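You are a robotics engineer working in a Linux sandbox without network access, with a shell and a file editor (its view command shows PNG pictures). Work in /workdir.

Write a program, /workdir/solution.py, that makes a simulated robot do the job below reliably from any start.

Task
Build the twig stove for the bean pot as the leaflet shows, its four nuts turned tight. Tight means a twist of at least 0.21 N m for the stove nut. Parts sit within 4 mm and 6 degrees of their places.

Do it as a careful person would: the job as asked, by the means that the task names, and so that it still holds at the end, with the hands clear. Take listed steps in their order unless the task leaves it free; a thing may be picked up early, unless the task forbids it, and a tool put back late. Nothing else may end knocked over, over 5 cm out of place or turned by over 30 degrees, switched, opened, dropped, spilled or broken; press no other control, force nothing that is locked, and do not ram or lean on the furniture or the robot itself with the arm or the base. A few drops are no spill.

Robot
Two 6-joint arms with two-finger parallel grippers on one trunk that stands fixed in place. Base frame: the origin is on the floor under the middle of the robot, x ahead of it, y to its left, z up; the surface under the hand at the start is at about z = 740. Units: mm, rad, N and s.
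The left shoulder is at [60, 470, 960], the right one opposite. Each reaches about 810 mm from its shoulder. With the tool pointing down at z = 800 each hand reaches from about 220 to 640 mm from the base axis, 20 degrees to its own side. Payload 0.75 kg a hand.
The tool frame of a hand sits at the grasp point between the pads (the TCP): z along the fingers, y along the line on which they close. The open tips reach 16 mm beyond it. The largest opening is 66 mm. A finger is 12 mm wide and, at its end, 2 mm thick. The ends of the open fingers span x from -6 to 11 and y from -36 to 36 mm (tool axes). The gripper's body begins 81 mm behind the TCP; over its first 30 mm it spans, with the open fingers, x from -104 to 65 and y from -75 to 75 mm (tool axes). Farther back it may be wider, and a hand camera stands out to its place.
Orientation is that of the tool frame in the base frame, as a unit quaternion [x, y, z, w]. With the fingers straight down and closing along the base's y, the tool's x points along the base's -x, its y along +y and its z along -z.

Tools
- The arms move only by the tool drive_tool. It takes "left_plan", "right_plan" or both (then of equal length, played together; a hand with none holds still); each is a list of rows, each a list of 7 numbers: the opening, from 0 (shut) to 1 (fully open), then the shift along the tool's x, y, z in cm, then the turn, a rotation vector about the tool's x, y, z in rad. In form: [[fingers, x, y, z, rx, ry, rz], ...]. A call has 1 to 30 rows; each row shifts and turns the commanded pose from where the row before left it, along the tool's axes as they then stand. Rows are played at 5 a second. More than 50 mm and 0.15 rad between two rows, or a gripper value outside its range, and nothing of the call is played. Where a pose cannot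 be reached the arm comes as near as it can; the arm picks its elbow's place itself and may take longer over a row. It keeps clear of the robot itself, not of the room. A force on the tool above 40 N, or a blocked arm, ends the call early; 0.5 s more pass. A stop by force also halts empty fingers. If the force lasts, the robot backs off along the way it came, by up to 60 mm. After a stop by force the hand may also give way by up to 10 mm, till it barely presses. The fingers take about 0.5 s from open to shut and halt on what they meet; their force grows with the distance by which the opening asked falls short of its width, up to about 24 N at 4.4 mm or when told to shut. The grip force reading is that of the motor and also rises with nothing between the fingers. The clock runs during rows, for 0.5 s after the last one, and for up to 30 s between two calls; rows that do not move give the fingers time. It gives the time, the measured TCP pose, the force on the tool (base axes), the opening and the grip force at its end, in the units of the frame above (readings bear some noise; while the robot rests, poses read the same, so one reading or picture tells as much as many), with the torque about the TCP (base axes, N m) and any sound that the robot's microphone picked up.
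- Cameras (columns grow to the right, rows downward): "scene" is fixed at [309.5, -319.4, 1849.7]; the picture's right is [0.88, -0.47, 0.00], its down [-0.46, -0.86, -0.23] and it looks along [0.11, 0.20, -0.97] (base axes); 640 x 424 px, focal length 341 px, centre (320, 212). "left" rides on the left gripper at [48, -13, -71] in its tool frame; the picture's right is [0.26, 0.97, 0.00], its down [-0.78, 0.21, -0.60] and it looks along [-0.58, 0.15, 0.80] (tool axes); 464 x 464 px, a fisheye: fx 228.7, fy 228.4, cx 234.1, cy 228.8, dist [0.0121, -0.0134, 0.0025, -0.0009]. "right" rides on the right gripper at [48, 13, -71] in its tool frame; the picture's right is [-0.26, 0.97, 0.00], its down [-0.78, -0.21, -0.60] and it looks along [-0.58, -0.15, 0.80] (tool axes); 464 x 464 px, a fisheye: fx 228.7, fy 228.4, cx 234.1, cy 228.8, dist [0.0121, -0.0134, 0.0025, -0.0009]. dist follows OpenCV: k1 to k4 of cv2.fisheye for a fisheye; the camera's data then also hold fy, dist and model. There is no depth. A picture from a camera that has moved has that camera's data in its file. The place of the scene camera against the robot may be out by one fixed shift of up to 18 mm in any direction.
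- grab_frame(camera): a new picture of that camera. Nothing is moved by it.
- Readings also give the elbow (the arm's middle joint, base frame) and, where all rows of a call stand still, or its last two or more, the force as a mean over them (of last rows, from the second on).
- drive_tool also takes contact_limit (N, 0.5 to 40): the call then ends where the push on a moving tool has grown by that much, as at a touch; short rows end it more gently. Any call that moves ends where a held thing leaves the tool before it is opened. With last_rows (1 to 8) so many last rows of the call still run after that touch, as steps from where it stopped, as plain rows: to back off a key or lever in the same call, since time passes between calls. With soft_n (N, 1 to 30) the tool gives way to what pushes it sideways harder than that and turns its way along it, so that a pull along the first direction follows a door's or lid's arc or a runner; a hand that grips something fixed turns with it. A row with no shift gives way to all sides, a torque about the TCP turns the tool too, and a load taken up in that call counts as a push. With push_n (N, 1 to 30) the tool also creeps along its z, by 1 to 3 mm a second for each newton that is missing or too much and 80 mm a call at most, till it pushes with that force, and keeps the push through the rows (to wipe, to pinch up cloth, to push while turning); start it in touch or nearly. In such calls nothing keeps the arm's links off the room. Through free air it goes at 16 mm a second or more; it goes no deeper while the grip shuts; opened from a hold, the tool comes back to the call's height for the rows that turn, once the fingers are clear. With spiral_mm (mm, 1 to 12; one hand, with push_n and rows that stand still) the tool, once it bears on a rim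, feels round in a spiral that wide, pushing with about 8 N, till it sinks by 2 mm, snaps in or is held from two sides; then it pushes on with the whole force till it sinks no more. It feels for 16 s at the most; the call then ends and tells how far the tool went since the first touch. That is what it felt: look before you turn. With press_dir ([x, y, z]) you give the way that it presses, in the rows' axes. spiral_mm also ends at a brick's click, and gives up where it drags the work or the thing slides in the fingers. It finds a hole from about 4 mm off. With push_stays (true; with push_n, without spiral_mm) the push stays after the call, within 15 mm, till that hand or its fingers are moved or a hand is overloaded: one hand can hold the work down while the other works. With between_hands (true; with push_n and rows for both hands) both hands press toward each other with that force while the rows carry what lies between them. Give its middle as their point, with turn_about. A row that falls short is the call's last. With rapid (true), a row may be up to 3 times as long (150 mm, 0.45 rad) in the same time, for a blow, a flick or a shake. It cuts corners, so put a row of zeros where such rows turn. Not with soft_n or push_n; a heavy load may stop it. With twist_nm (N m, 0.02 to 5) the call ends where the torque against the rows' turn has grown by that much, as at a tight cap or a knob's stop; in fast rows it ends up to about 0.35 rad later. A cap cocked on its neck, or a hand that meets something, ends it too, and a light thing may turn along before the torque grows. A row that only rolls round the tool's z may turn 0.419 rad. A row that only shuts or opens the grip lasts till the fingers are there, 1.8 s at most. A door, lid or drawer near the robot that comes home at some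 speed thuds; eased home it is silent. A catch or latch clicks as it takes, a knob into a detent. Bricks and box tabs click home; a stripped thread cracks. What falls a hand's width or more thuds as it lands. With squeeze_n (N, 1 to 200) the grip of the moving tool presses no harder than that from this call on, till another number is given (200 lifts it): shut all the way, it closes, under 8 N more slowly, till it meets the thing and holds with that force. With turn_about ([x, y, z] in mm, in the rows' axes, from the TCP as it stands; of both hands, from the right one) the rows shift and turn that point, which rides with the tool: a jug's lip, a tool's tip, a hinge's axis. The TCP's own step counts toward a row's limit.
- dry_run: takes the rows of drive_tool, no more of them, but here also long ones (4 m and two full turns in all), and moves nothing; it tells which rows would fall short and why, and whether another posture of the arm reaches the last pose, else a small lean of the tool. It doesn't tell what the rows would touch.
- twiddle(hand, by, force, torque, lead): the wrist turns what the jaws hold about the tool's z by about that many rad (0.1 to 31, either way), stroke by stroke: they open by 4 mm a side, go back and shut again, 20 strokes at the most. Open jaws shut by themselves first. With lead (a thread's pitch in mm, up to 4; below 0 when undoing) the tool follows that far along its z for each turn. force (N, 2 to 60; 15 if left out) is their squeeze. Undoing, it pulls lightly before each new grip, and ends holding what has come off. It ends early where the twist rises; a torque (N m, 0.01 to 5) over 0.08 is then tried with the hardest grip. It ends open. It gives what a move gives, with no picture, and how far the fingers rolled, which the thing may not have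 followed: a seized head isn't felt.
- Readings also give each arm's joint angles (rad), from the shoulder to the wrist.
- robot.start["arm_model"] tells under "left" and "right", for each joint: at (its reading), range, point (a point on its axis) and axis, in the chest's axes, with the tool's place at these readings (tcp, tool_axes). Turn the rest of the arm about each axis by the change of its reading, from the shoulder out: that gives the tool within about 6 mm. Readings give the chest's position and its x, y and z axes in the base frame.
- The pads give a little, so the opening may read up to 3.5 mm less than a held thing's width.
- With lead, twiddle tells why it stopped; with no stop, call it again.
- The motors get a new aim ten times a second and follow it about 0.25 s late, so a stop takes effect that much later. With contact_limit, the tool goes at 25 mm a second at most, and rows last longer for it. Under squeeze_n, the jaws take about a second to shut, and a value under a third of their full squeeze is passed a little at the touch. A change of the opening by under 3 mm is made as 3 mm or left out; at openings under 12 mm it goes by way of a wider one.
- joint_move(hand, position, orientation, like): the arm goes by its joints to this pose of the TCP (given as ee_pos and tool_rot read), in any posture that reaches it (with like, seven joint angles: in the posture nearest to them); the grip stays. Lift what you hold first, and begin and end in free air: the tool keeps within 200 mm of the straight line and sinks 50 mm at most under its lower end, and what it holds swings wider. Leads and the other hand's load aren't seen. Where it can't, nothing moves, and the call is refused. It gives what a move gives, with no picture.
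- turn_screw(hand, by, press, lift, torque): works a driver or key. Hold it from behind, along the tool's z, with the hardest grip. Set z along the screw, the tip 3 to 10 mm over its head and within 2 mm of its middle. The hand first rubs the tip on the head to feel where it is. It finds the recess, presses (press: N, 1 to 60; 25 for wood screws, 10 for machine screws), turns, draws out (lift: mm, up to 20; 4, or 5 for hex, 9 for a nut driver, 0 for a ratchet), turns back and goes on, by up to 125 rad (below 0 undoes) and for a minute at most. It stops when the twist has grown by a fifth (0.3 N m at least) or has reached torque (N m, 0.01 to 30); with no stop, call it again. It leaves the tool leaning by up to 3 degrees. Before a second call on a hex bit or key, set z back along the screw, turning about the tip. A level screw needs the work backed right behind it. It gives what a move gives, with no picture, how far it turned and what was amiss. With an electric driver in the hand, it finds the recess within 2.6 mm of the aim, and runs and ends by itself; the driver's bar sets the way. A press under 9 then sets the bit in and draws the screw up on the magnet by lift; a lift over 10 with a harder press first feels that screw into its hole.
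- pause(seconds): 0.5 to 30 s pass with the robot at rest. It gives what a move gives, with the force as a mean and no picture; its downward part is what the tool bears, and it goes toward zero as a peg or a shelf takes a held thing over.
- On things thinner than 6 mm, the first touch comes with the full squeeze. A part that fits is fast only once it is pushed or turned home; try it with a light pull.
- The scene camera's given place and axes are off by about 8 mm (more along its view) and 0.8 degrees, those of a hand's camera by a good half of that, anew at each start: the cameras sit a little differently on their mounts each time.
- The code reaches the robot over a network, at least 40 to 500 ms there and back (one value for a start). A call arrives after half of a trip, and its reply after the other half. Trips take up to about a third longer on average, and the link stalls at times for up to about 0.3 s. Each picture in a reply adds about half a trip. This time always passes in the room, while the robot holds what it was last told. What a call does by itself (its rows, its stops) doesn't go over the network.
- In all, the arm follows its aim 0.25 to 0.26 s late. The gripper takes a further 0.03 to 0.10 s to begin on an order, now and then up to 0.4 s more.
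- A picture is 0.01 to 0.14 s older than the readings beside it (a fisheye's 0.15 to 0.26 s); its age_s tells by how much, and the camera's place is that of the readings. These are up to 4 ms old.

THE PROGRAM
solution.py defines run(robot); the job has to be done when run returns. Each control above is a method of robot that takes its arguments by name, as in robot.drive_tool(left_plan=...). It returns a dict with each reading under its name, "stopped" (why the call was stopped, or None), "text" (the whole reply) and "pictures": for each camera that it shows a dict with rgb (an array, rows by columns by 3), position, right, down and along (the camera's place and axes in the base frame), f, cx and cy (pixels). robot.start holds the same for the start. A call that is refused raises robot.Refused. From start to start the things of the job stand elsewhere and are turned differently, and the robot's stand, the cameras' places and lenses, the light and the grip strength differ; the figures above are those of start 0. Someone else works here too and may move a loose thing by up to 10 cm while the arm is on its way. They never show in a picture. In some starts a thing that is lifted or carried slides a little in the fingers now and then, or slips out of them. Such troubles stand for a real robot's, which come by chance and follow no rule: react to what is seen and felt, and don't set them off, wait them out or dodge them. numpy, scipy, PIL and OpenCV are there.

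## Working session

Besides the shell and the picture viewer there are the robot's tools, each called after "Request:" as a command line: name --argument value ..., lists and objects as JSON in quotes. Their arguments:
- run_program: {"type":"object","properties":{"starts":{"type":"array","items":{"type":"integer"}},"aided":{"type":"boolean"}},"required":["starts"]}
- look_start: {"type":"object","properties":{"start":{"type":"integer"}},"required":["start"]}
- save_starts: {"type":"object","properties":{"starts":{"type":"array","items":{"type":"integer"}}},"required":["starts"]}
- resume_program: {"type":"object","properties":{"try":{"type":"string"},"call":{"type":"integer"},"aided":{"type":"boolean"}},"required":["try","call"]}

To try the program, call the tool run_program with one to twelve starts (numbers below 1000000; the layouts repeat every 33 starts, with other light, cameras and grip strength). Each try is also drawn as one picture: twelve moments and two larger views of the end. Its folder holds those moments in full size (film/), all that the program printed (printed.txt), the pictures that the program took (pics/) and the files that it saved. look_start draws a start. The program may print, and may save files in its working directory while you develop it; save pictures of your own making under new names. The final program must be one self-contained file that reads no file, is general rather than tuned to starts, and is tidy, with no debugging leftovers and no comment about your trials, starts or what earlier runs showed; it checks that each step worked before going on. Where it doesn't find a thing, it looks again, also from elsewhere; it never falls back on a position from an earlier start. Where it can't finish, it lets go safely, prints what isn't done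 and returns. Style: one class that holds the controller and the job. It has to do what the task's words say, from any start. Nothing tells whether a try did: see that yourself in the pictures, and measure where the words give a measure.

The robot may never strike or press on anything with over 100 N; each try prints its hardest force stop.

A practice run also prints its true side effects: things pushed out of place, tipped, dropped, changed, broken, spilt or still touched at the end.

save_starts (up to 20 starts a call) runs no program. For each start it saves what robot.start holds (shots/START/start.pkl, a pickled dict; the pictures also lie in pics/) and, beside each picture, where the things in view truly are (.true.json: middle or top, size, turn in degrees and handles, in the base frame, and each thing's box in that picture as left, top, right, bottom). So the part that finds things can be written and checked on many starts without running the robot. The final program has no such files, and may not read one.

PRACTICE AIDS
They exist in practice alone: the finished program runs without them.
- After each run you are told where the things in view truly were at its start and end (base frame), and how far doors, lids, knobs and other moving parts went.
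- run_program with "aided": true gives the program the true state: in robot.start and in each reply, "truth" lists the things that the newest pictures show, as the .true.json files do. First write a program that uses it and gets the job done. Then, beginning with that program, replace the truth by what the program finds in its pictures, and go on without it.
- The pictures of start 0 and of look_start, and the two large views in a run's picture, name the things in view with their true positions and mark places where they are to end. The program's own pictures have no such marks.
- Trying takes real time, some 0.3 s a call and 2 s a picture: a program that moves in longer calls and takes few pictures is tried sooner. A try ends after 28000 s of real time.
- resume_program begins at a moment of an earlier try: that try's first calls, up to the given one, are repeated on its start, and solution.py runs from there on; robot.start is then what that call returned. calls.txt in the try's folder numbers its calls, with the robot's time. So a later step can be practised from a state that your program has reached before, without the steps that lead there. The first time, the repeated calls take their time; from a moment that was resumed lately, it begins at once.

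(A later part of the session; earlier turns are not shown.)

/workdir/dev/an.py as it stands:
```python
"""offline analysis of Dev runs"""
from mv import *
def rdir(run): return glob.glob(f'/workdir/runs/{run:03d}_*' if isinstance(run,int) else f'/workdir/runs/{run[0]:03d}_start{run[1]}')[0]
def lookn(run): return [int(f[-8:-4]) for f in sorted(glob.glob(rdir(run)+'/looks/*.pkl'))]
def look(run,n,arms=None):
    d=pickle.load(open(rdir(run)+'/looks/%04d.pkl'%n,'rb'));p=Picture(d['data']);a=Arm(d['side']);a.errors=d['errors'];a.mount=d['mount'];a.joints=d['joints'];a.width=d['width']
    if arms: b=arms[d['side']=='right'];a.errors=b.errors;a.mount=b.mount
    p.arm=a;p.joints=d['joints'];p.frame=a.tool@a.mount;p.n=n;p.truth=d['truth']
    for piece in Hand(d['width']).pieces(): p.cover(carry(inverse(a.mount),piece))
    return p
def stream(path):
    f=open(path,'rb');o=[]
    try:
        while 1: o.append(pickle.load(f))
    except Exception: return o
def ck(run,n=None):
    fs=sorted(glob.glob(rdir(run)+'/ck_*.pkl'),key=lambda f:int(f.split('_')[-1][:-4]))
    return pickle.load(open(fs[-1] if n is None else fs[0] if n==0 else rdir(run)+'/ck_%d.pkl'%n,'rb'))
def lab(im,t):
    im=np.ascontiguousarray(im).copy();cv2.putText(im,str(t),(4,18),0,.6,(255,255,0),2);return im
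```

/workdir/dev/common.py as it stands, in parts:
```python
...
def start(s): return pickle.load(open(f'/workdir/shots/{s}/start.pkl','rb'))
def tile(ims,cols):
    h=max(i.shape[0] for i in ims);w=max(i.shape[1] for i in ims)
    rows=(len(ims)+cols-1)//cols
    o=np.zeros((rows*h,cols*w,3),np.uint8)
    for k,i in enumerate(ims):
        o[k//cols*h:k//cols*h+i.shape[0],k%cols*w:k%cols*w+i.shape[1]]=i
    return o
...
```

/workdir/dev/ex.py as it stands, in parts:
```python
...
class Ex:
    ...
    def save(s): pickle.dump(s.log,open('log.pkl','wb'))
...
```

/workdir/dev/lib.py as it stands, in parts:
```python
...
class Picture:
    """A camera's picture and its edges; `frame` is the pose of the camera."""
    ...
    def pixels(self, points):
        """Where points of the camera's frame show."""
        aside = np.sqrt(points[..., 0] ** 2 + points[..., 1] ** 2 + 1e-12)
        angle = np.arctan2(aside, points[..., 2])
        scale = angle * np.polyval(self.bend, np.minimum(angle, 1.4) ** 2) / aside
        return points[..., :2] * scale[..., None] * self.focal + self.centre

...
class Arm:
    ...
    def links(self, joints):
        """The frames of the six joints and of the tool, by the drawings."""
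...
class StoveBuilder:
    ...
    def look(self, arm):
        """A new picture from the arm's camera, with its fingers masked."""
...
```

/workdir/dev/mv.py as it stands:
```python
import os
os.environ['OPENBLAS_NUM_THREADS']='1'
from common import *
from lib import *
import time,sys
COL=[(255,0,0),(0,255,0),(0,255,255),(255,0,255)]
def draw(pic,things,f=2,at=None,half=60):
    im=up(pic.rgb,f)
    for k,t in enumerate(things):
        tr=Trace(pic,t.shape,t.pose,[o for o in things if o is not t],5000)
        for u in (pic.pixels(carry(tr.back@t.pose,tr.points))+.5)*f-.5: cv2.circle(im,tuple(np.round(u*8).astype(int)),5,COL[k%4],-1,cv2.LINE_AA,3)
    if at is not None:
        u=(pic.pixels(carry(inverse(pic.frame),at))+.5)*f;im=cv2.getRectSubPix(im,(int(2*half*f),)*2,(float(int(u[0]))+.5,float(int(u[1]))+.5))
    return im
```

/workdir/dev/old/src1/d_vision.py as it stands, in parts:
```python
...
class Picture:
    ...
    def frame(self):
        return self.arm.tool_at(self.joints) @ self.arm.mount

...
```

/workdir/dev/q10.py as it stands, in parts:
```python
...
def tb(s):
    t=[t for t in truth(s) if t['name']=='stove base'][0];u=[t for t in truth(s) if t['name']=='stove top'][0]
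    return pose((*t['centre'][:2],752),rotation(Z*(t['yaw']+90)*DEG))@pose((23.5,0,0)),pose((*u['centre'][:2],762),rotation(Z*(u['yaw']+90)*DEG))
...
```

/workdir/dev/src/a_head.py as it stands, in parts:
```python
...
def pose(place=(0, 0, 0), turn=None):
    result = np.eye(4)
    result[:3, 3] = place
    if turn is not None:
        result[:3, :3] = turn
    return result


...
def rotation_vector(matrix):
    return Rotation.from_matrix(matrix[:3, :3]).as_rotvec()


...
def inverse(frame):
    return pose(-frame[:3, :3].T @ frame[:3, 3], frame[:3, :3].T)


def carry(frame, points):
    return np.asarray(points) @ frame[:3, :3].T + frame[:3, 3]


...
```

Request:
run_program --starts '[33,34,35,36,38,39,40,41,42,43,44,45]' --aided true

```text
start 33: the program ran to its end; ended at 87 s after 38 calls; force stops 0; side effects: none; picture: runs/020_start33/film.png
truly, at the start (base frame, mm): stove base middle [469.0, -58.0, 821.0], turned -90.0 degrees; ash pan middle [527.0, 107.0, 763.0], turned -90.0 degrees; fire grate middle [402.0, 107.0, 766.0], turned -90.0 degrees; fire brick middle [512.0, -188.0, 795.0], turned 0.0 degrees; fire brick middle [512.0, -236.0, 795.0], turned 0.0 degrees; fire brick middle [512.0, -284.0, 795.0], turned 0.0 degrees; stove wall middle [507.0, -451.0, 801.0], turned 0.0 degrees; stove wall middle [507.0, -411.0, 801.0], turned 0.0 degrees; stove wall middle [507.0, -371.0, 801.0], turned 0.0 degrees; stove front middle [507.0, -331.0, 801.0], turned 0.0 degrees; stove top middle [492.0, 270.0, 771.0], turned -90.0 degrees; pot rest middle [308.0, -140.0, 774.0], turned -18.0 degrees; pot rest middle [397.0, -416.0, 774.0], turned 148.0 degrees; pot rest middle [273.0, -126.0, 774.0], turned 99.0 degrees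; pot rest middle [405.0, -288.0, 774.0], turned 136.0 degrees; twig bar middle [545.0, -511.0, 758.0], turned -151.0 degrees
truly, at the end (base frame, mm): stove base middle [469.0, -58.0, 821.0], turned -90.0 degrees; ash pan middle [527.0, 107.0, 763.0], turned -90.0 degrees; fire grate middle [402.0, 107.0, 766.0], turned -90.0 degrees; fire brick middle [512.0, -188.0, 795.0], turned 0.0 degrees; fire brick middle [512.0, -236.0, 795.0], turned 0.0 degrees; fire brick middle [512.0, -284.0, 795.0], turned 0.0 degrees; stove wall middle [507.0, -451.0, 801.0], turned 0.0 degrees; stove wall middle [507.0, -411.0, 801.0], turned 0.0 degrees; stove wall middle [507.0, -371.0, 801.0], turned 0.0 degrees; stove front middle [507.0, -331.0, 801.0], turned 0.0 degrees; stove top middle [492.0, 270.0, 771.0], turned -90.0 degrees; pot rest middle [308.0, -140.0, 774.0], turned -18.0 degrees; pot rest middle [397.0, -416.0, 774.0], turned 148.0 degrees; pot rest middle [273.0, -126.0, 774.0], turned 99.0 degrees; pot rest middle [405.0, -288.0, 774.0], turned 136.0 degrees; twig bar middle [545.0, -511.0, 758.0], turned -151.0 degrees
[38] calibrated 39 [ 0  2  1  1  4  2  1 14  1  1  1  1  2  7  0  7  2  1  1  1  6  2  1  1  2  2  1  1  1  6  4 10  9  2  3  0  3  2  1]

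start 34: the program ran to its end; ended at 67 s after 37 calls; force stops 0; side effects: none; picture: runs/020_start34/film.png
truly, at the start (base frame, mm): stove base middle [469.0, -8.0, 821.0], turned -90.0 degrees; ash pan middle [527.0, 157.0, 763.0], turned -90.0 degrees; fire grate middle [402.0, 157.0, 766.0], turned -90.0 degrees; fire brick middle [512.0, -138.0, 795.0], turned 0.0 degrees; fire brick middle [512.0, -186.0, 795.0], turned 0.0 degrees; fire brick middle [512.0, -234.0, 795.0], turned 0.0 degrees; stove wall middle [507.0, -401.0, 801.0], turned 0.0 degrees; stove wall middle [507.0, -361.0, 801.0], turned 0.0 degrees; stove wall middle [507.0, -321.0, 801.0], turned 0.0 degrees; stove front middle [507.0, -281.0, 801.0], turned 0.0 degrees; stove top middle [492.0, 320.0, 771.0], turned -90.0 degrees; pot rest middle [260.0, 81.0, 762.0], turned -30.0 degrees; pot rest middle [291.0, -196.0, 774.0], turned -132.0 degrees; pot rest middle [414.0, -273.0, 774.0], turned -104.0 degrees; pot rest middle [413.0, -333.0, 774.0], turned 106.0 degrees; twig bar middle [273.0, -108.0, 758.0], turned 4.0 degrees
truly, at the end (base frame, mm): stove base middle [469.0, -8.0, 821.0], turned -90.0 degrees; ash pan middle [527.0, 157.0, 763.0], turned -90.0 degrees; fire grate middle [402.0, 157.0, 766.0], turned -90.0 degrees; fire brick middle [512.0, -138.0, 795.0], turned 0.0 degrees; fire brick middle [512.0, -186.0, 795.0], turned 0.0 degrees; fire brick middle [512.0, -234.0, 795.0], turned 0.0 degrees; stove wall middle [507.0, -401.0, 801.0], turned 0.0 degrees; stove wall middle [507.0, -361.0, 801.0], turned 0.0 degrees; stove wall middle [507.0, -321.0, 801.0], turned 0.0 degrees; stove front middle [507.0, -281.0, 801.0],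 turned 0.0 degrees; stove top middle [492.0, 320.0, 771.0], turned -90.0 degrees; pot rest middle [260.0, 81.0, 762.0], turned -30.0 degrees; pot rest middle [291.0, -196.0, 774.0], turned -132.0 degrees; pot rest middle [414.0, -273.0, 774.0], turned -104.0 degrees; pot rest middle [413.0, -333.0, 774.0], turned 106.0 degrees; twig bar middle [273.0, -108.0, 758.0], turned 4.0 degrees
[37] calibrated 39 [ 1  3  2  2  1  1  0  2  3  1  1  1  1  1  1  3  1  5  7  2  4 16  1  2  2  1  2  0  4  1  0  1  3  1  2  3  0  1  2]

start 35: the program crashed; ended at 80 s after 35 calls; force stops 0; side effects: none; picture: runs/020_start35/film.png
truly, at the start (base frame, mm): stove base middle [519.0, -8.0, 821.0], turned -90.0 degrees; ash pan middle [577.0, 157.0, 763.0], turned -90.0 degrees; fire grate middle [452.0, 157.0, 766.0], turned -90.0 degrees; fire brick middle [562.0, -138.0, 795.0], turned 0.0 degrees; fire brick middle [562.0, -186.0, 795.0], turned 0.0 degrees; fire brick middle [562.0, -234.0, 795.0], turned 0.0 degrees; stove wall middle [557.0, -401.0, 801.0], turned 0.0 degrees; stove wall middle [557.0, -361.0, 801.0], turned 0.0 degrees; stove wall middle [557.0, -321.0, 801.0], turned 0.0 degrees; stove front middle [557.0, -281.0, 801.0], turned 0.0 degrees; stove top middle [542.0, 320.0, 771.0], turned -90.0 degrees; pot rest middle [360.0, -48.0, 774.0], turned 103.0 degrees; pot rest middle [314.0, -29.0, 762.0], turned 118.0 degrees; pot rest middle [596.0, -466.0, 749.0], turned 0.0 degrees; pot rest middle [364.0, -344.0, 774.0], turned 6.0 degrees; twig bar middle [326.0, -386.0, 764.0], turned -170.0 degrees
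truly, at the end (base frame, mm): stove base middle [519.0, -8.0, 821.0], turned -90.0 degrees; ash pan middle [577.0, 157.0, 763.0], turned -90.0 degrees; fire grate middle [452.0, 157.0, 766.0], turned -90.0 degrees; fire brick middle [562.0, -138.0, 795.0], turned 0.0 degrees; fire brick middle [562.0, -186.0, 795.0], turned 0.0 degrees; fire brick middle [562.0, -234.0, 795.0], turned 0.0 degrees; stove wall middle [557.0, -401.0, 801.0], turned 0.0 degrees; stove wall middle [557.0, -361.0, 801.0], turned 0.0 degrees; stove wall middle [557.0, -321.0, 801.0], turned 0.0 degrees; stove front middle [557.0, -281.0, 801.0], turned 0.0 degrees; stove top middle [542.0, 320.0, 771.0], turned -90.0 degrees; pot rest middle [360.0, -48.0, 774.0], turned 103.0 degrees; pot rest middle [314.0, -29.0, 762.0], turned 118.0 degrees; pot rest middle [596.0, -466.0, 749.0], turned 0.0 degrees; pot rest middle [364.0, -344.0, 774.0], turned 6.0 degrees; twig bar middle [326.0, -386.0, 764.0], turned -170.0 degrees
Traceback (most recent call last):
  File "solution.py", line 5, in run
    b=Dev(robot);b.get_bearings();b.checkpoint('calibrated')
                 ~~~~~~~~~~~~~~^^
  File "/workdir/dev/lib.py", line 1095, in get_bearings
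    pictures = self.survey()
  File "/workdir/dev/lib.py", line 1063, in survey
    self.travel(arm, tool)
    ~~~~~~~~~~~^^^^^^^^^^^
  File "/workdir/dev/lib.py", line 984, in travel
    self.play(arm, arm.commands(path), rest)
    ~~~~~~~~~^^^^^^^^^^^^^^^^^^^^^^^^^^^^^^^
  File "/workdir/dev/lib.py", line 923, in play
    raise Setback(reply["stopped"] or "a pose was out of reach")
lib.Setback: stopped in row 18 (right hand): the arm was blocked (upper arm on something outside); the commanded pose is now the measured one

start 36: the program ran to its end; ended at 83 s after 39 calls; force stops 0; side effects: none; picture: runs/020_start36/film.png
truly, at the start (base frame, mm): stove base middle [419.0, -58.0, 821.0], turned -90.0 degrees; ash pan middle [477.0, 107.0, 763.0], turned -90.0 degrees; fire grate middle [352.0, 107.0, 766.0], turned -90.0 degrees; fire brick middle [462.0, -188.0, 795.0], turned 0.0 degrees; fire brick middle [462.0, -236.0, 795.0], turned 0.0 degrees; fire brick middle [462.0, -284.0, 795.0], turned 0.0 degrees; stove wall middle [457.0, -451.0, 801.0], turned 0.0 degrees; stove wall middle [457.0, -411.0, 801.0], turned 0.0 degrees; stove wall middle [457.0, -371.0, 801.0], turned 0.0 degrees; stove front middle [457.0, -331.0, 801.0], turned 0.0 degrees; stove top middle [442.0, 270.0, 771.0], turned -90.0 degrees; pot rest middle [355.0, -171.0, 774.0], turned 176.0 degrees; pot rest middle [338.0, -506.0, 749.0], turned -170.0 degrees; pot rest middle [215.0, -172.0, 762.0], turned 117.0 degrees; pot rest middle [215.0, -409.0, 762.0], turned 107.0 degrees; twig bar middle [360.0, -240.0, 770.0], turned -109.0 degrees
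truly, at the end (base frame, mm): stove base middle [419.0, -58.0, 821.0], turned -90.0 degrees; ash pan middle [477.0, 107.0, 763.0], turned -90.0 degrees; fire grate middle [352.0, 107.0, 766.0], turned -90.0 degrees; fire brick middle [462.0, -188.0, 795.0], turned 0.0 degrees; fire brick middle [462.0, -236.0, 795.0], turned 0.0 degrees; fire brick middle [462.0, -284.0, 795.0], turned 0.0 degrees; stove wall middle [457.0, -451.0, 801.0], turned 0.0 degrees; stove wall middle [457.0, -411.0, 801.0], turned 0.0 degrees; stove wall middle [457.0, -371.0, 801.0], turned 0.0 degrees; stove front middle [457.0, -331.0, 801.0], turned 0.0 degrees; stove top middle [442.0, 270.0, 771.0], turned -90.0 degrees; pot rest middle [355.0, -171.0, 774.0], turned 176.0 degrees; pot rest middle [338.0, -506.0, 749.0], turned -170.0 degrees; pot rest middle [215.0, -172.0, 762.0], turned 117.0 degrees; pot rest middle [215.0, -409.0, 762.0], turned 107.0 degrees; twig bar middle [360.0, -240.0, 770.0], turned -109.0 degrees
[39] calibrated 41 [ 0  1  1  1  2  1  2  1  1  1  2  0  3  2  4  1  4  2  1  1  1  4  1  2  1  1  1  0  2  1 15  1  3  0  6  3  1  2  1  2  0]

start 38: the program ran to its end; ended at 81 s after 38 calls; force stops 0; side effects: none; picture: runs/020_start38/film.png
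truly, at the start (base frame, mm): stove base middle [464.0, -58.0, 821.0], turned -92.0 degrees; ash pan middle [531.0, 93.0, 763.0], turned 79.0 degrees; fire grate middle [403.0, 110.0, 766.0], turned -92.0 degrees; fire brick middle [502.0, -189.0, 795.0], turned -2.0 degrees; fire brick middle [501.0, -237.0, 795.0], turned -2.0 degrees; fire brick middle [499.0, -285.0, 795.0], turned -2.0 degrees; stove wall middle [488.0, -452.0, 801.0], turned -2.0 degrees; stove wall middle [489.0, -412.0, 801.0], turned -2.0 degrees; stove wall middle [491.0, -372.0, 801.0], turned -2.0 degrees; stove front middle [492.0, -332.0, 801.0], turned -2.0 degrees; stove top middle [499.0, 269.0, 771.0], turned -92.0 degrees; pot rest middle [282.0, -423.0, 774.0], turned 138.0 degrees; pot rest middle [266.0, -112.0, 774.0], turned 75.0 degrees; pot rest middle [356.0, -408.0, 774.0], turned 98.0 degrees; pot rest middle [589.0, -311.0, 762.0], turned -111.0 degrees; twig bar middle [404.0, -238.0, 770.0], turned 102.0 degrees
truly, at the end (base frame, mm): stove base middle [464.0, -58.0, 821.0], turned -92.0 degrees; ash pan middle [531.0, 93.0, 763.0], turned 79.0 degrees; fire grate middle [403.0, 110.0, 766.0], turned -92.0 degrees; fire brick middle [502.0, -189.0, 795.0], turned -2.0 degrees; fire brick middle [501.0, -237.0, 795.0], turned -2.0 degrees; fire brick middle [499.0, -285.0, 795.0], turned -2.0 degrees; stove wall middle [488.0, -452.0, 801.0], turned -2.0 degrees; stove wall middle [489.0, -412.0, 801.0], turned -2.0 degrees; stove wall middle [491.0, -372.0, 801.0], turned -2.0 degrees; stove front middle [492.0, -332.0, 801.0], turned -2.0 degrees; stove top middle [499.0, 269.0, 771.0], turned -92.0 degrees; pot rest middle [282.0, -423.0, 774.0], turned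 138.0 degrees; pot rest middle [266.0, -112.0, 774.0], turned 75.0 degrees; pot rest middle [356.0, -408.0, 774.0], turned 98.0 degrees; pot rest middle [589.0, -311.0, 762.0], turned -111.0 degrees; twig bar middle [404.0, -238.0, 770.0], turned 102.0 degrees
[38] calibrated 37 [ 3  4  2  1  2 12  1  1  3  1  1  2  1  1  1  1  3  8  3  4  0  1  2  1  1  1  0  1  1  4  1  4  2  2  1  2  1]

start 39: the program ran to its end; ended at 81 s after 39 calls; force stops 0; side effects: none; picture: runs/020_start39/film.png
truly, at the start (base frame, mm): stove base middle [419.0, -108.0, 821.0], turned -90.0 degrees; ash pan middle [477.0, 57.0, 763.0], turned -90.0 degrees; fire grate middle [352.0, 57.0, 766.0], turned -90.0 degrees; fire brick middle [462.0, -238.0, 795.0], turned 0.0 degrees; fire brick middle [462.0, -286.0, 795.0], turned 0.0 degrees; fire brick middle [462.0, -334.0, 795.0], turned 0.0 degrees; stove wall middle [457.0, -501.0, 801.0], turned 0.0 degrees; stove wall middle [457.0, -461.0, 801.0], turned 0.0 degrees; stove wall middle [457.0, -421.0, 801.0], turned 0.0 degrees; stove front middle [457.0, -381.0, 801.0], turned 0.0 degrees; stove top middle [442.0, 220.0, 771.0], turned -90.0 degrees; pot rest middle [554.0, -431.0, 762.0], turned -107.0 degrees; pot rest middle [328.0, -413.0, 774.0], turned 90.0 degrees; pot rest middle [267.0, -376.0, 774.0], turned 170.0 degrees; pot rest middle [209.0, -325.0, 762.0], turned -47.0 degrees; twig bar middle [347.0, -548.0, 758.0], turned -9.0 degrees
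truly, at the end (base frame, mm): stove base middle [419.0, -108.0, 821.0], turned -90.0 degrees; ash pan middle [477.0, 57.0, 763.0], turned -90.0 degrees; fire grate middle [352.0, 57.0, 766.0], turned -90.0 degrees; fire brick middle [462.0, -238.0, 795.0], turned 0.0 degrees; fire brick middle [462.0, -286.0, 795.0], turned 0.0 degrees; fire brick middle [462.0, -334.0, 795.0], turned 0.0 degrees; stove wall middle [457.0, -501.0, 801.0], turned 0.0 degrees; stove wall middle [457.0, -461.0, 801.0], turned 0.0 degrees; stove wall middle [457.0, -421.0, 801.0], turned 0.0 degrees; stove front middle [457.0, -381.0, 801.0], turned 0.0 degrees; stove top middle [442.0, 220.0, 771.0], turned -90.0 degrees; pot rest middle [554.0, -431.0, 762.0], turned -107.0 degrees; pot rest middle [328.0, -413.0, 774.0], turned 90.0 degrees; pot rest middle [267.0, -376.0, 774.0], turned 170.0 degrees; pot rest middle [209.0, -325.0, 762.0], turned -47.0 degrees; twig bar middle [347.0, -548.0, 758.0], turned -9.0 degrees
[39] calibrated 38 [1 2 3 3 2 1 2 1 1 1 1 3 2 1 2 1 2 3 4 1 1 2 2 0 1 1 1 3 0 0 1 1 3 1 1 0 2 1]

start 40: the program crashed; ended at 67 s after 29 calls; force stops 0; side effects: none; picture: runs/020_start40/film.png
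truly, at the start (base frame, mm): stove base middle [519.0, -8.0, 821.0], turned -90.0 degrees; ash pan middle [577.0, 157.0, 763.0], turned -90.0 degrees; fire grate middle [452.0, 157.0, 766.0], turned -90.0 degrees; fire brick middle [562.0, -138.0, 795.0], turned 0.0 degrees; fire brick middle [562.0, -186.0, 795.0], turned 0.0 degrees; fire brick middle [562.0, -234.0, 795.0], turned 0.0 degrees; stove wall middle [557.0, -401.0, 801.0], turned 0.0 degrees; stove wall middle [557.0, -361.0, 801.0], turned 0.0 degrees; stove wall middle [557.0, -321.0, 801.0], turned 0.0 degrees; stove front middle [557.0, -281.0, 801.0], turned 0.0 degrees; stove top middle [542.0, 320.0, 771.0], turned -90.0 degrees; pot rest middle [336.0, -160.0, 774.0], turned 116.0 degrees; pot rest middle [447.0, -271.0, 774.0], turned 48.0 degrees; pot rest middle [635.0, -140.0, 774.0], turned -170.0 degrees; pot rest middle [347.0, -265.0, 774.0], turned -32.0 degrees; twig bar middle [420.0, -463.0, 758.0], turned 4.0 degrees
truly, at the end (base frame, mm): stove base middle [519.0, -8.0, 821.0], turned -90.0 degrees; ash pan middle [577.0, 157.0, 763.0], turned -90.0 degrees; fire grate middle [452.0, 157.0, 766.0], turned -90.0 degrees; fire brick middle [562.0, -138.0, 795.0], turned 0.0 degrees; fire brick middle [562.0, -186.0, 795.0], turned 0.0 degrees; fire brick middle [562.0, -234.0, 795.0], turned 0.0 degrees; stove wall middle [557.0, -401.0, 801.0], turned 0.0 degrees; stove wall middle [557.0, -361.0, 801.0], turned 0.0 degrees; stove wall middle [557.0, -321.0, 801.0], turned 0.0 degrees; stove front middle [557.0, -281.0, 801.0], turned 0.0 degrees; stove top middle [542.0, 320.0, 771.0], turned -90.0 degrees; pot rest middle [336.0, -160.0, 774.0], turned 116.0 degrees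; pot rest middle [447.0, -271.0, 774.0], turned 48.0 degrees; pot rest middle [635.0, -140.0, 774.0], turned -170.0 degrees; pot rest middle [347.0, -265.0, 774.0], turned -32.0 degrees; twig bar middle [420.0, -463.0, 758.0], turned 4.0 degrees
Traceback (most recent call last):
  File "solution.py", line 5, in run
    b=Dev(robot);b.get_bearings();b.checkpoint('calibrated')
                 ~~~~~~~~~~~~~~^^
  File "/workdir/dev/lib.py", line 1095, in get_bearings
    pictures = self.survey()
  File "/workdir/dev/lib.py", line 1063, in survey
    self.travel(arm, tool)
    ~~~~~~~~~~~^^^^^^^^^^^
  File "/workdir/dev/lib.py", line 984, in travel
    self.play(arm, arm.commands(path), rest)
    ~~~~~~~~~^^^^^^^^^^^^^^^^^^^^^^^^^^^^^^^
  File "/workdir/dev/lib.py", line 923, in play
    raise Setback(reply["stopped"] or "a pose was out of reach")
lib.Setback: stopped in row 7 (right hand): the arm was blocked (forearm on something outside); the commanded pose is now the measured one

start 41: the program ran to its end; ended at 80 s after 37 calls; force stops 0; side effects: none; picture: runs/020_start41/film.png
truly, at the start (base frame, mm): stove base middle [418.0, -12.0, 821.0], turned -89.0 degrees; ash pan middle [239.0, 3.0, 763.0], turned 2.0 degrees; fire grate middle [350.0, 152.0, 766.0], turned -89.0 degrees; fire brick middle [463.0, -142.0, 795.0], turned 1.0 degrees; fire brick middle [463.0, -190.0, 795.0], turned 1.0 degrees; fire brick middle [464.0, -238.0, 795.0], turned 1.0 degrees; stove wall middle [460.0, -405.0, 801.0], turned 1.0 degrees; stove wall middle [460.0, -365.0, 801.0], turned 1.0 degrees; stove wall middle [460.0, -325.0, 801.0], turned 1.0 degrees; stove front middle [459.0, -285.0, 801.0], turned 1.0 degrees; stove top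 middle [438.0, 316.0, 771.0], turned -89.0 degrees; pot rest middle [379.0, -226.0, 774.0], turned 45.0 degrees; pot rest middle [216.0, -245.0, 762.0], turned -121.0 degrees; pot rest middle [260.0, -253.0, 774.0], turned -113.0 degrees; pot rest middle [210.0, -151.0, 762.0], turned -55.0 degrees; twig bar middle [221.0, -327.0, 764.0], turned 134.0 degrees
truly, at the end (base frame, mm): stove base middle [418.0, -12.0, 821.0], turned -89.0 degrees; ash pan middle [239.0, 3.0, 763.0], turned 2.0 degrees; fire grate middle [350.0, 152.0, 766.0], turned -89.0 degrees; fire brick middle [463.0, -142.0, 795.0], turned 1.0 degrees; fire brick middle [463.0, -190.0, 795.0], turned 1.0 degrees; fire brick middle [464.0, -238.0, 795.0], turned 1.0 degrees; stove wall middle [460.0, -405.0, 801.0], turned 1.0 degrees; stove wall middle [460.0, -365.0, 801.0], turned 1.0 degrees; stove wall middle [460.0, -325.0, 801.0], turned 1.0 degrees; stove front middle [459.0, -285.0, 801.0], turned 1.0 degrees; stove top middle [438.0, 316.0, 771.0], turned -89.0 degrees; pot rest middle [379.0, -226.0, 774.0], turned 45.0 degrees; pot rest middle [216.0, -245.0, 762.0], turned -121.0 degrees; pot rest middle [260.0, -253.0, 774.0], turned -113.0 degrees; pot rest middle [210.0, -151.0, 762.0], turned -55.0 degrees; twig bar middle [221.0, -327.0, 764.0], turned 134.0 degrees
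[37] calibrated 40 [1 2 5 1 1 1 1 1 1 2 0 1 5 1 0 4 3 1 2 1 0 1 2 0 1 1 0 0 1 1 3 0 1 1 1 0 4 1 1 0]

start 42: the program ran to its end; ended at 71 s after 37 calls; force stops 0; side effects: none; picture: runs/020_start42/film.png
truly, at the start (base frame, mm): stove base middle [519.0, -108.0, 821.0], turned -90.0 degrees; ash pan middle [564.0, 39.0, 763.0], turned -4.0 degrees; fire grate middle [452.0, 57.0, 766.0], turned -90.0 degrees; fire brick middle [562.0, -238.0, 795.0], turned 0.0 degrees; fire brick middle [562.0, -286.0, 795.0], turned 0.0 degrees; fire brick middle [562.0, -334.0, 795.0], turned 0.0 degrees; stove wall middle [557.0, -501.0, 801.0], turned 0.0 degrees; stove wall middle [557.0, -461.0, 801.0], turned 0.0 degrees; stove wall middle [557.0, -421.0, 801.0], turned 0.0 degrees; stove front middle [557.0, -381.0, 801.0], turned 0.0 degrees; stove top middle [542.0, 220.0, 771.0], turned -90.0 degrees; pot rest middle [465.0, -271.0, 774.0], turned 17.0 degrees; pot rest middle [326.0, -343.0, 774.0], turned 45.0 degrees; pot rest middle [447.0, -418.0, 774.0], turned -20.0 degrees; pot rest middle [323.0, -452.0, 774.0], turned 15.0 degrees; twig bar middle [360.0, -321.0, 770.0], turned 91.0 degrees
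truly, at the end (base frame, mm): stove base middle [519.0, -108.0, 821.0], turned -90.0 degrees; ash pan middle [564.0, 39.0, 763.0], turned -4.0 degrees; fire grate middle [452.0, 57.0, 766.0], turned -90.0 degrees; fire brick middle [562.0, -238.0, 795.0], turned 0.0 degrees; fire brick middle [562.0, -286.0, 795.0], turned 0.0 degrees; fire brick middle [562.0, -334.0, 795.0], turned 0.0 degrees; stove wall middle [557.0, -501.0, 801.0], turned 0.0 degrees; stove wall middle [557.0, -461.0, 801.0], turned 0.0 degrees; stove wall middle [557.0, -421.0, 801.0], turned 0.0 degrees; stove front middle [557.0, -381.0, 801.0], turned 0.0 degrees; stove top middle [542.0, 220.0, 771.0], turned -90.0 degrees; pot rest middle [465.0, -271.0, 774.0], turned 17.0 degrees; pot rest middle [326.0, -343.0, 774.0], turned 45.0 degrees; pot rest middle [447.0, -418.0, 774.0], turned -20.0 degrees; pot rest middle [323.0, -452.0, 774.0], turned 15.0 degrees; twig bar middle [360.0, -321.0, 770.0], turned 91.0 degrees
[37] calibrated 43 [0 2 1 1 0 1 1 0 1 0 2 2 1 1 3 2 1 3 1 1 1 1 2 1 1 1 3 0 1 2 4 1 1 1 1 1 1 0 0 1 1 1 0]

start 43: the program ran to its end; ended at 80 s after 39 calls; force stops 0; side effects: none; picture: runs/020_start43/film.png
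truly, at the start (base frame, mm): stove base middle [400.0, -96.0, 821.0], turned 92.0 degrees; ash pan middle [477.0, 57.0, 763.0], turned -90.0 degrees; fire grate middle [352.0, 57.0, 766.0], turned -90.0 degrees; fire brick middle [462.0, -238.0, 795.0], turned 0.0 degrees; fire brick middle [462.0, -286.0, 795.0], turned 0.0 degrees; fire brick middle [462.0, -334.0, 795.0], turned 0.0 degrees; stove wall middle [457.0, -501.0, 801.0], turned 0.0 degrees; stove wall middle [457.0, -461.0, 801.0], turned 0.0 degrees; stove wall middle [457.0, -421.0, 801.0], turned 0.0 degrees; stove front middle [457.0, -381.0, 801.0], turned 0.0 degrees; stove top middle [442.0, 220.0, 771.0], turned -90.0 degrees; pot rest middle [328.0, -479.0, 774.0], turned 89.0 degrees; pot rest middle [389.0, -227.0, 774.0], turned 63.0 degrees; pot rest middle [259.0, -88.0, 774.0], turned -7.0 degrees; pot rest middle [395.0, -529.0, 774.0], turned -67.0 degrees; twig bar middle [259.0, -461.0, 770.0], turned 28.0 degrees
truly, at the end (base frame, mm): stove base middle [400.0, -96.0, 821.0], turned 92.0 degrees; ash pan middle [477.0, 57.0, 763.0], turned -90.0 degrees; fire grate middle [352.0, 57.0, 766.0], turned -90.0 degrees; fire brick middle [462.0, -238.0, 795.0], turned 0.0 degrees; fire brick middle [462.0, -286.0, 795.0], turned 0.0 degrees; fire brick middle [462.0, -334.0, 795.0], turned 0.0 degrees; stove wall middle [457.0, -501.0, 801.0], turned 0.0 degrees; stove wall middle [457.0, -461.0, 801.0], turned 0.0 degrees; stove wall middle [457.0, -421.0, 801.0], turned 0.0 degrees; stove front middle [457.0, -381.0, 801.0], turned 0.0 degrees; stove top middle [442.0, 220.0, 771.0], turned -90.0 degrees; pot rest middle [328.0, -479.0, 774.0], turned 89.0 degrees; pot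 rest middle [389.0, -227.0, 774.0], turned 63.0 degrees; pot rest middle [259.0, -88.0, 774.0], turned -7.0 degrees; pot rest middle [395.0, -529.0, 774.0], turned -67.0 degrees; twig bar middle [259.0, -461.0, 770.0], turned 28.0 degrees
[39] calibrated 39 [1 1 2 1 1 0 1 0 1 1 0 2 1 1 1 1 1 1 2 2 0 0 2 2 1 1 1 1 4 1 5 0 7 2 1 1 1 1 0]

start 44: the program ran to its end; ended at 76 s after 38 calls; force stops 0; side effects: none; picture: runs/020_start44/film.png
truly, at the start (base frame, mm): stove base middle [418.0, 6.0, 821.0], turned -91.0 degrees; ash pan middle [478.0, 170.0, 763.0], turned -91.0 degrees; fire grate middle [359.0, 163.0, 766.0], turned 88.0 degrees; fire brick middle [461.0, -125.0, 795.0], turned -1.0 degrees; fire brick middle [460.0, -173.0, 795.0], turned -1.0 degrees; fire brick middle [460.0, -221.0, 795.0], turned -1.0 degrees; stove wall middle [453.0, -387.0, 801.0], turned -1.0 degrees; stove wall middle [453.0, -347.0, 801.0], turned -1.0 degrees; stove wall middle [454.0, -307.0, 801.0], turned -1.0 degrees; stove front middle [454.0, -267.0, 801.0], turned -1.0 degrees; stove top middle [445.0, 334.0, 771.0], turned -91.0 degrees; pot rest middle [232.0, 11.0, 774.0], turned 125.0 degrees; pot rest middle [245.0, -451.0, 762.0], turned 6.0 degrees; pot rest middle [263.0, -65.0, 774.0], turned 174.0 degrees; pot rest middle [400.0, -456.0, 749.0], turned 179.0 degrees; twig bar middle [323.0, -426.0, 755.0], turned 159.0 degrees
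truly, at the end (base frame, mm): stove base middle [418.0, 6.0, 821.0], turned -91.0 degrees; ash pan middle [478.0, 170.0, 763.0], turned -91.0 degrees; fire grate middle [359.0, 163.0, 766.0], turned 88.0 degrees; fire brick middle [461.0, -125.0, 795.0], turned -1.0 degrees; fire brick middle [460.0, -173.0, 795.0], turned -1.0 degrees; fire brick middle [460.0, -221.0, 795.0], turned -1.0 degrees; stove wall middle [453.0, -387.0, 801.0], turned -1.0 degrees; stove wall middle [453.0, -347.0, 801.0], turned -1.0 degrees; stove wall middle [454.0, -307.0, 801.0], turned -1.0 degrees; stove front middle [454.0, -267.0, 801.0], turned -1.0 degrees; stove top middle [445.0, 334.0, 771.0], turned -91.0 degrees; pot rest middle [232.0, 11.0, 774.0], turned 125.0 degrees; pot rest middle [245.0, -451.0, 762.0], turned 6.0 degrees; pot rest middle [263.0, -65.0, 774.0], turned 174.0 degrees; pot rest middle [400.0, -456.0, 749.0], turned 179.0 degrees; twig bar middle [323.0, -426.0, 755.0], turned 159.0 degrees
[38] calibrated 39 [2 2 2 1 3 1 1 0 1 2 1 1 3 1 1 1 2 2 1 1 5 1 2 1 2 1 3 1 2 2 1 0 1 1 2 1 1 1 1]

start 45: the program ran to its end; ended at 69 s after 37 calls; force stops 0; side effects: none; picture: runs/020_start45/film.png
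truly, at the start (base frame, mm): stove base middle [417.0, -53.0, 821.0], turned -89.0 degrees; ash pan middle [472.0, 113.0, 763.0], turned -89.0 degrees; fire grate middle [368.0, 128.0, 766.0], turned -177.0 degrees; fire brick middle [463.0, -182.0, 795.0], turned 1.0 degrees; fire brick middle [464.0, -230.0, 795.0], turned 1.0 degrees; fire brick middle [465.0, -278.0, 795.0], turned 1.0 degrees; stove wall middle [463.0, -445.0, 801.0], turned 1.0 degrees; stove wall middle [462.0, -405.0, 801.0], turned 1.0 degrees; stove wall middle [461.0, -365.0, 801.0], turned 1.0 degrees; stove front middle [461.0, -325.0, 801.0], turned 1.0 degrees; stove top middle [434.0, 275.0, 771.0], turned -89.0 degrees; pot rest middle [346.0, -311.0, 774.0], turned 37.0 degrees; pot rest middle [239.0, -317.0, 774.0], turned 16.0 degrees; pot rest middle [234.0, -88.0, 774.0], turned 144.0 degrees; pot rest middle [236.0, -256.0, 774.0], turned -37.0 degrees; twig bar middle [251.0, -530.0, 746.0], turned 17.0 degrees
truly, at the end (base frame, mm): stove base middle [417.0, -53.0, 821.0], turned -89.0 degrees; ash pan middle [472.0, 113.0, 763.0], turned -89.0 degrees; fire grate middle [368.0, 128.0, 766.0], turned -177.0 degrees; fire brick middle [463.0, -182.0, 795.0], turned 1.0 degrees; fire brick middle [464.0, -230.0, 795.0], turned 1.0 degrees; fire brick middle [465.0, -278.0, 795.0], turned 1.0 degrees; stove wall middle [463.0, -445.0, 801.0], turned 1.0 degrees; stove wall middle [462.0, -405.0, 801.0], turned 1.0 degrees; stove wall middle [461.0, -365.0, 801.0], turned 1.0 degrees; stove front middle [461.0, -325.0, 801.0], turned 1.0 degrees; stove top middle [434.0, 275.0, 771.0], turned -89.0 degrees; pot rest middle [346.0, -311.0, 774.0], turned 37.0 degrees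; pot rest middle [239.0, -317.0, 774.0], turned 16.0 degrees; pot rest middle [234.0, -88.0, 774.0], turned 144.0 degrees; pot rest middle [236.0, -256.0, 774.0], turned -37.0 degrees; twig bar middle [251.0, -530.0, 746.0], turned 17.0 degrees
[37] calibrated 37 [ 2  4  7  3  1  7  2  5  5  2  0  1  0  1  4  1  4  2  1  1  1  2  2  0  1  0  8  0 11  1  1  1  2  1  3  1  1]
```

```bash
cd /workdir/dev; cat > q11.py <<'E'
from an import *
for s in (35,40):
    mv=stream(rdir((20,s))+'/moves.pkl');a=Arm('right')
    for n,st in mv[-3:]:
        c,j,w,wd,f=st[1];L=a.links(j);print(s,n,j,'elbow',L[2][:3,3],'wrist',L[3][:3,3],'tool',L[-1][:3,3],f)
    r=stream(rdir((20,s))+'/replies.pkl')[-1];print(len(r[2]['right_plan']),r[3]['text'][-600:])
E
python3 q11.py
```

```text
35 31 [ 0.29 -0.34  2.15 -0.24  1.22 -1.03] elbow [  17.36 -482.87 1262.59] wrist [ 296.3  -398.65 1191.17] tool [ 332.  -434.6  997.9] [5.3 0.5 0.5]
35 33 [ 0.94  0.2   1.64 -0.53  1.41 -1.04] elbow [ 129.89 -374.39 1241.99] wrist [ 300.28 -141.28 1160.56] tool [ 371.6 -211.9  987.8] [-3.8 -5.2 -1.3]
35 35 [ 1.42 -0.41  2.46 -0.57  1.2   1.2 ] elbow [  50.04 -534.51 1258.8 ] wrist [  90.76 -270.79 1121.71] tool [ 188.8 -294.2  949.2] [ 3.   4.3 -0.4]
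20 ght_torque: [0.03, 0.03, -0.01]
right_width: 66.1
right_finger_force: 0.1
right_joint angles: [1.417, -0.41, 0.0, 2.457, -0.569, 1.204, 1.199]
right_elbow: [50.1, -534.0, 1258.9]
right joints allow a turn about the tool's z of: [1.745, -4.189]
the right upper arm leant on something, up to 52 N
chest position: [0.0, 0.4, 960.0]
chest axes: [[1.0, 0.0, 0.0001], [0.0, 1.0, -0.0006], [-0.0001, 0.0006, 1.0]]
hardest press of base, trunk or arm so far: 52 N
stops so far: 1
stopped in row 18 (right hand): the arm was blocked (upper arm on something outside); the commanded pose is now the measured one
40 25 [ 0.41  0.79  0.62  0.1   1.49 -1.69] elbow [ 293.39 -368.79 1129.79] wrist [ 564.79 -251.09 1179.71] tool [ 601.9 -214.1  986.9] [-2.1 -0.2  1. ]
40 27 [-0.08  0.83  0.71  0.53  1.67 -0.74] elbow [ 321.31 -491.82 1117.44] wrist [ 620.16 -516.78 1125.42] tool [ 613.9 -416.2  952.9] [ 2.1 -0.2  2.3]
40 29 [-0.19  0.51  1.26  0.55  1.34 -1.03] elbow [ 253.75 -507.54 1193.65] wrist [ 542.89 -563.57 1136.56] tool [ 575.  -465.8  965.3] [-11.1   2.5  -2.6]
10 0.337, 0.903, 0.209, 0.167]
right_ft_force: [-11.1, 2.5, -2.6]
right_torque: [0.04, -0.17, -0.07]
right_width: 66.0
right_finger_force: 0.1
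right_joint angles: [-0.192, 0.506, 0.0, 1.257, 0.552, 1.342, -1.026]
right_elbow: [254.0, -508.1, 1194.1]
right joints allow a turn about the tool's z of: [4.014, -1.92]
the right forearm leant on something, up to 20 N
chest position: [-0.2, 0.0, 960.1]
chest axes: [[1.0, 0.0, 0.0], [0.0, 1.0, 0.0], [0.0, 0.0, 1.0]]
stops so far: 1
stopped in row 7 (right hand): the arm was blocked (forearm on something outside); the commanded pose is now the measured one
```

View /workdir/runs/020_start40/film.png

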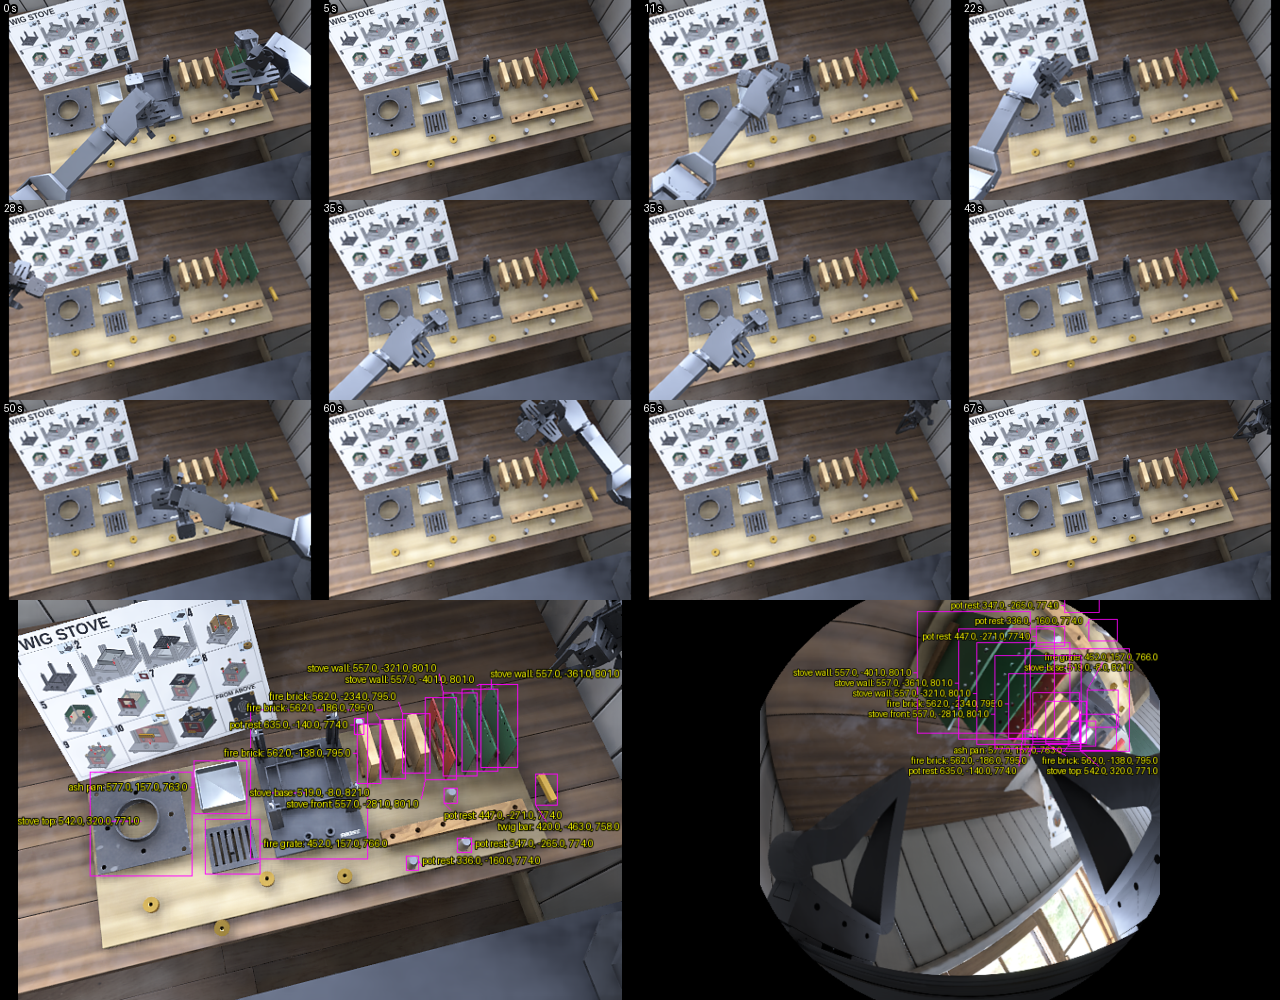

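```bash
cd /workdir/dev; cat > q12.py <<'E'
from q10 import *
ims=[]
for s in (7,11,9,28):
    B,T=tb(s);K=T@pose((-60,-328,-10));p=Picture(start(s)['pictures']['scene']);print(s,K[:3,3],rotation_vector(K)[2]/DEG)
    im=p.rgb.copy()
    for y in (-600,600):
      for z in (-12,):
        pts=carry(inverse(p.frame)@K,[(x,y,z) for x in range(-300,600,25)])
        for u in p.pixels(pts): cv2.circle(im,tuple(np.round(u).astype(int)),1,(255,0,0),-1)
    ims.append(lab(im,s))
save('a.png',tile(ims,2))
for s in range(33):
    B,T=tb(s);K=T@pose((-60,-328,-10));print(s,K[:2,3].round(),end=';')
E
python3 q12.py
```

```text
7 [482.  -8. 752.] 0.0
11 [379.28   6.1  752.  ] -0.9999999999999998
9 [ 482. -108.  752.] 0.0
28 [519.59  22.29 752.  ] -2.0
0 [432. -58.];1 [432.  -8.];2 [482.  -8.];3 [382. -58.];4 [ 382. -108.];5 [428. -57.];6 [ 382. -108.];7 [482.  -8.];8 [384. -13.];9 [ 482. -108.];10 [ 382. -108.];11 [379.   6.];12 [380. -54.];13 [430. -60.];14 [379.  -9.];15 [382.  -8.];16 [432. -58.];17 [479. -21.];18 [481. -64.];19 [383. -67.];20 [482.  -8.];21 [421. -44.];22 [ 424. -171.];23 [482. -58.];24 [382. -95.];25 [419. -53.];26 [432.  -8.];27 [382. -58.];28 [520.  22.];29 [484. -13.];30 [382. -58.];31 [479. -49.];32 [379.  -5.];
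```

View /workdir/view/a.png

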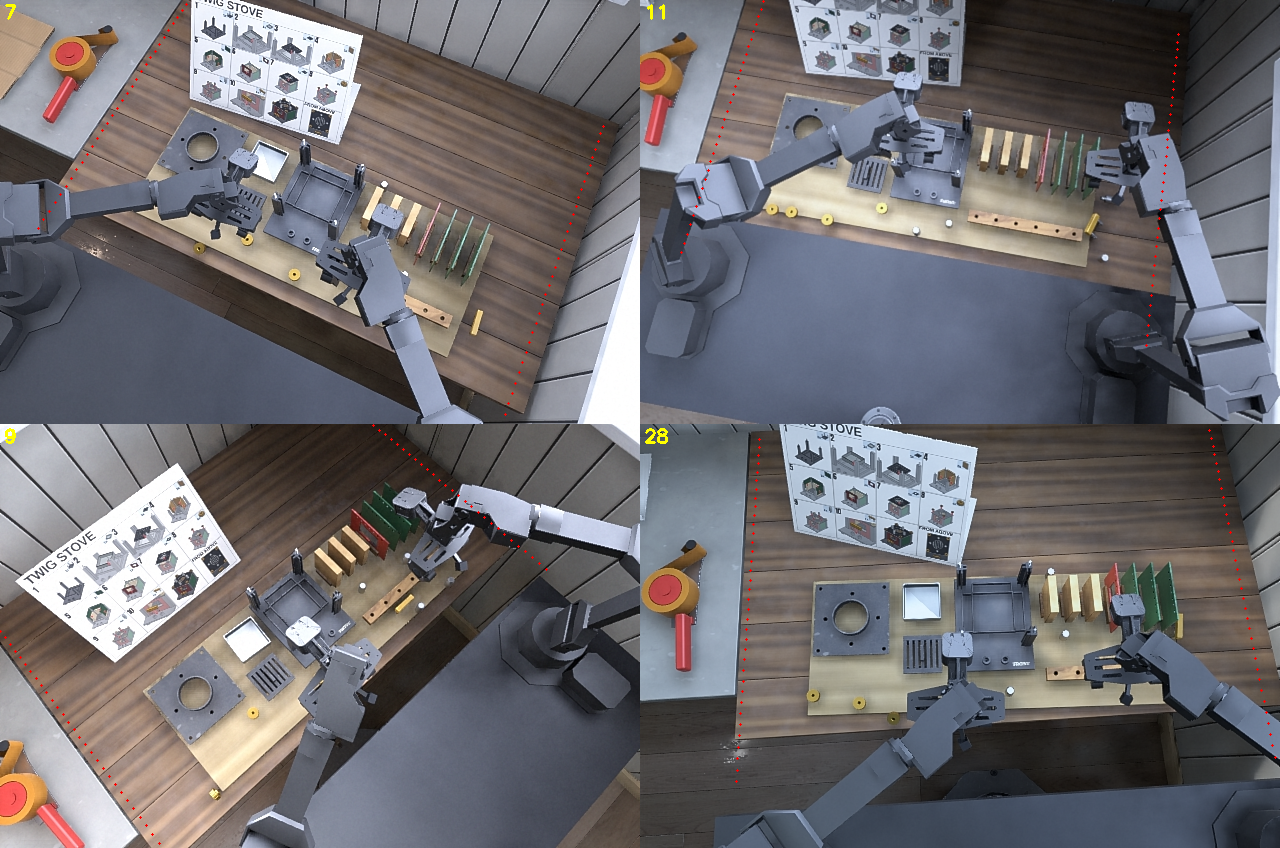

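```bash
cd /workdir/dev; cat > q12.py <<'E'
from q10 import *
c=[]
for s in (33,34,35,36,38,39,40,41,42,43,44,45):
    for n in lookn((20,s)):
        p=look((20,s),n)
        if p.arm.side=='right': c.append((p.frame[:3,2]@np.array([0,-1,1.]),s,n))
c.sort(reverse=True);print(c[:6])
ims=[]
for _,s,n in c[:6]:
    p=look((20,s),n);B,T=tb(s%33);K=T@pose((-60,-328,-10));im=p.rgb.copy()
    for z in (740,900,1000,1100):
        pts=carry(inverse(p.frame),[(x,K[1,3]-600,z) for x in range(0,900,20)])
        for u in p.pixels(pts): cv2.circle(im,tuple(np.round(u).astype(int)),1,(255,0,0),-1)
    ims.append(lab(im,(s,n,p.eye.round().tolist())))
save('a.png',tile(ims,3))
E
python3 q12.py
```

```text
[(np.float64(-0.3058106756117555), 44, 22), (np.float64(-0.31219667067051615), 39, 23), (np.float64(-0.3163670510918044), 33, 23), (np.float64(-0.32318645252506983), 38, 22), (np.float64(-0.4391281217206294), 36, 34), (np.float64(-0.44622073183637834), 43, 34)]
```

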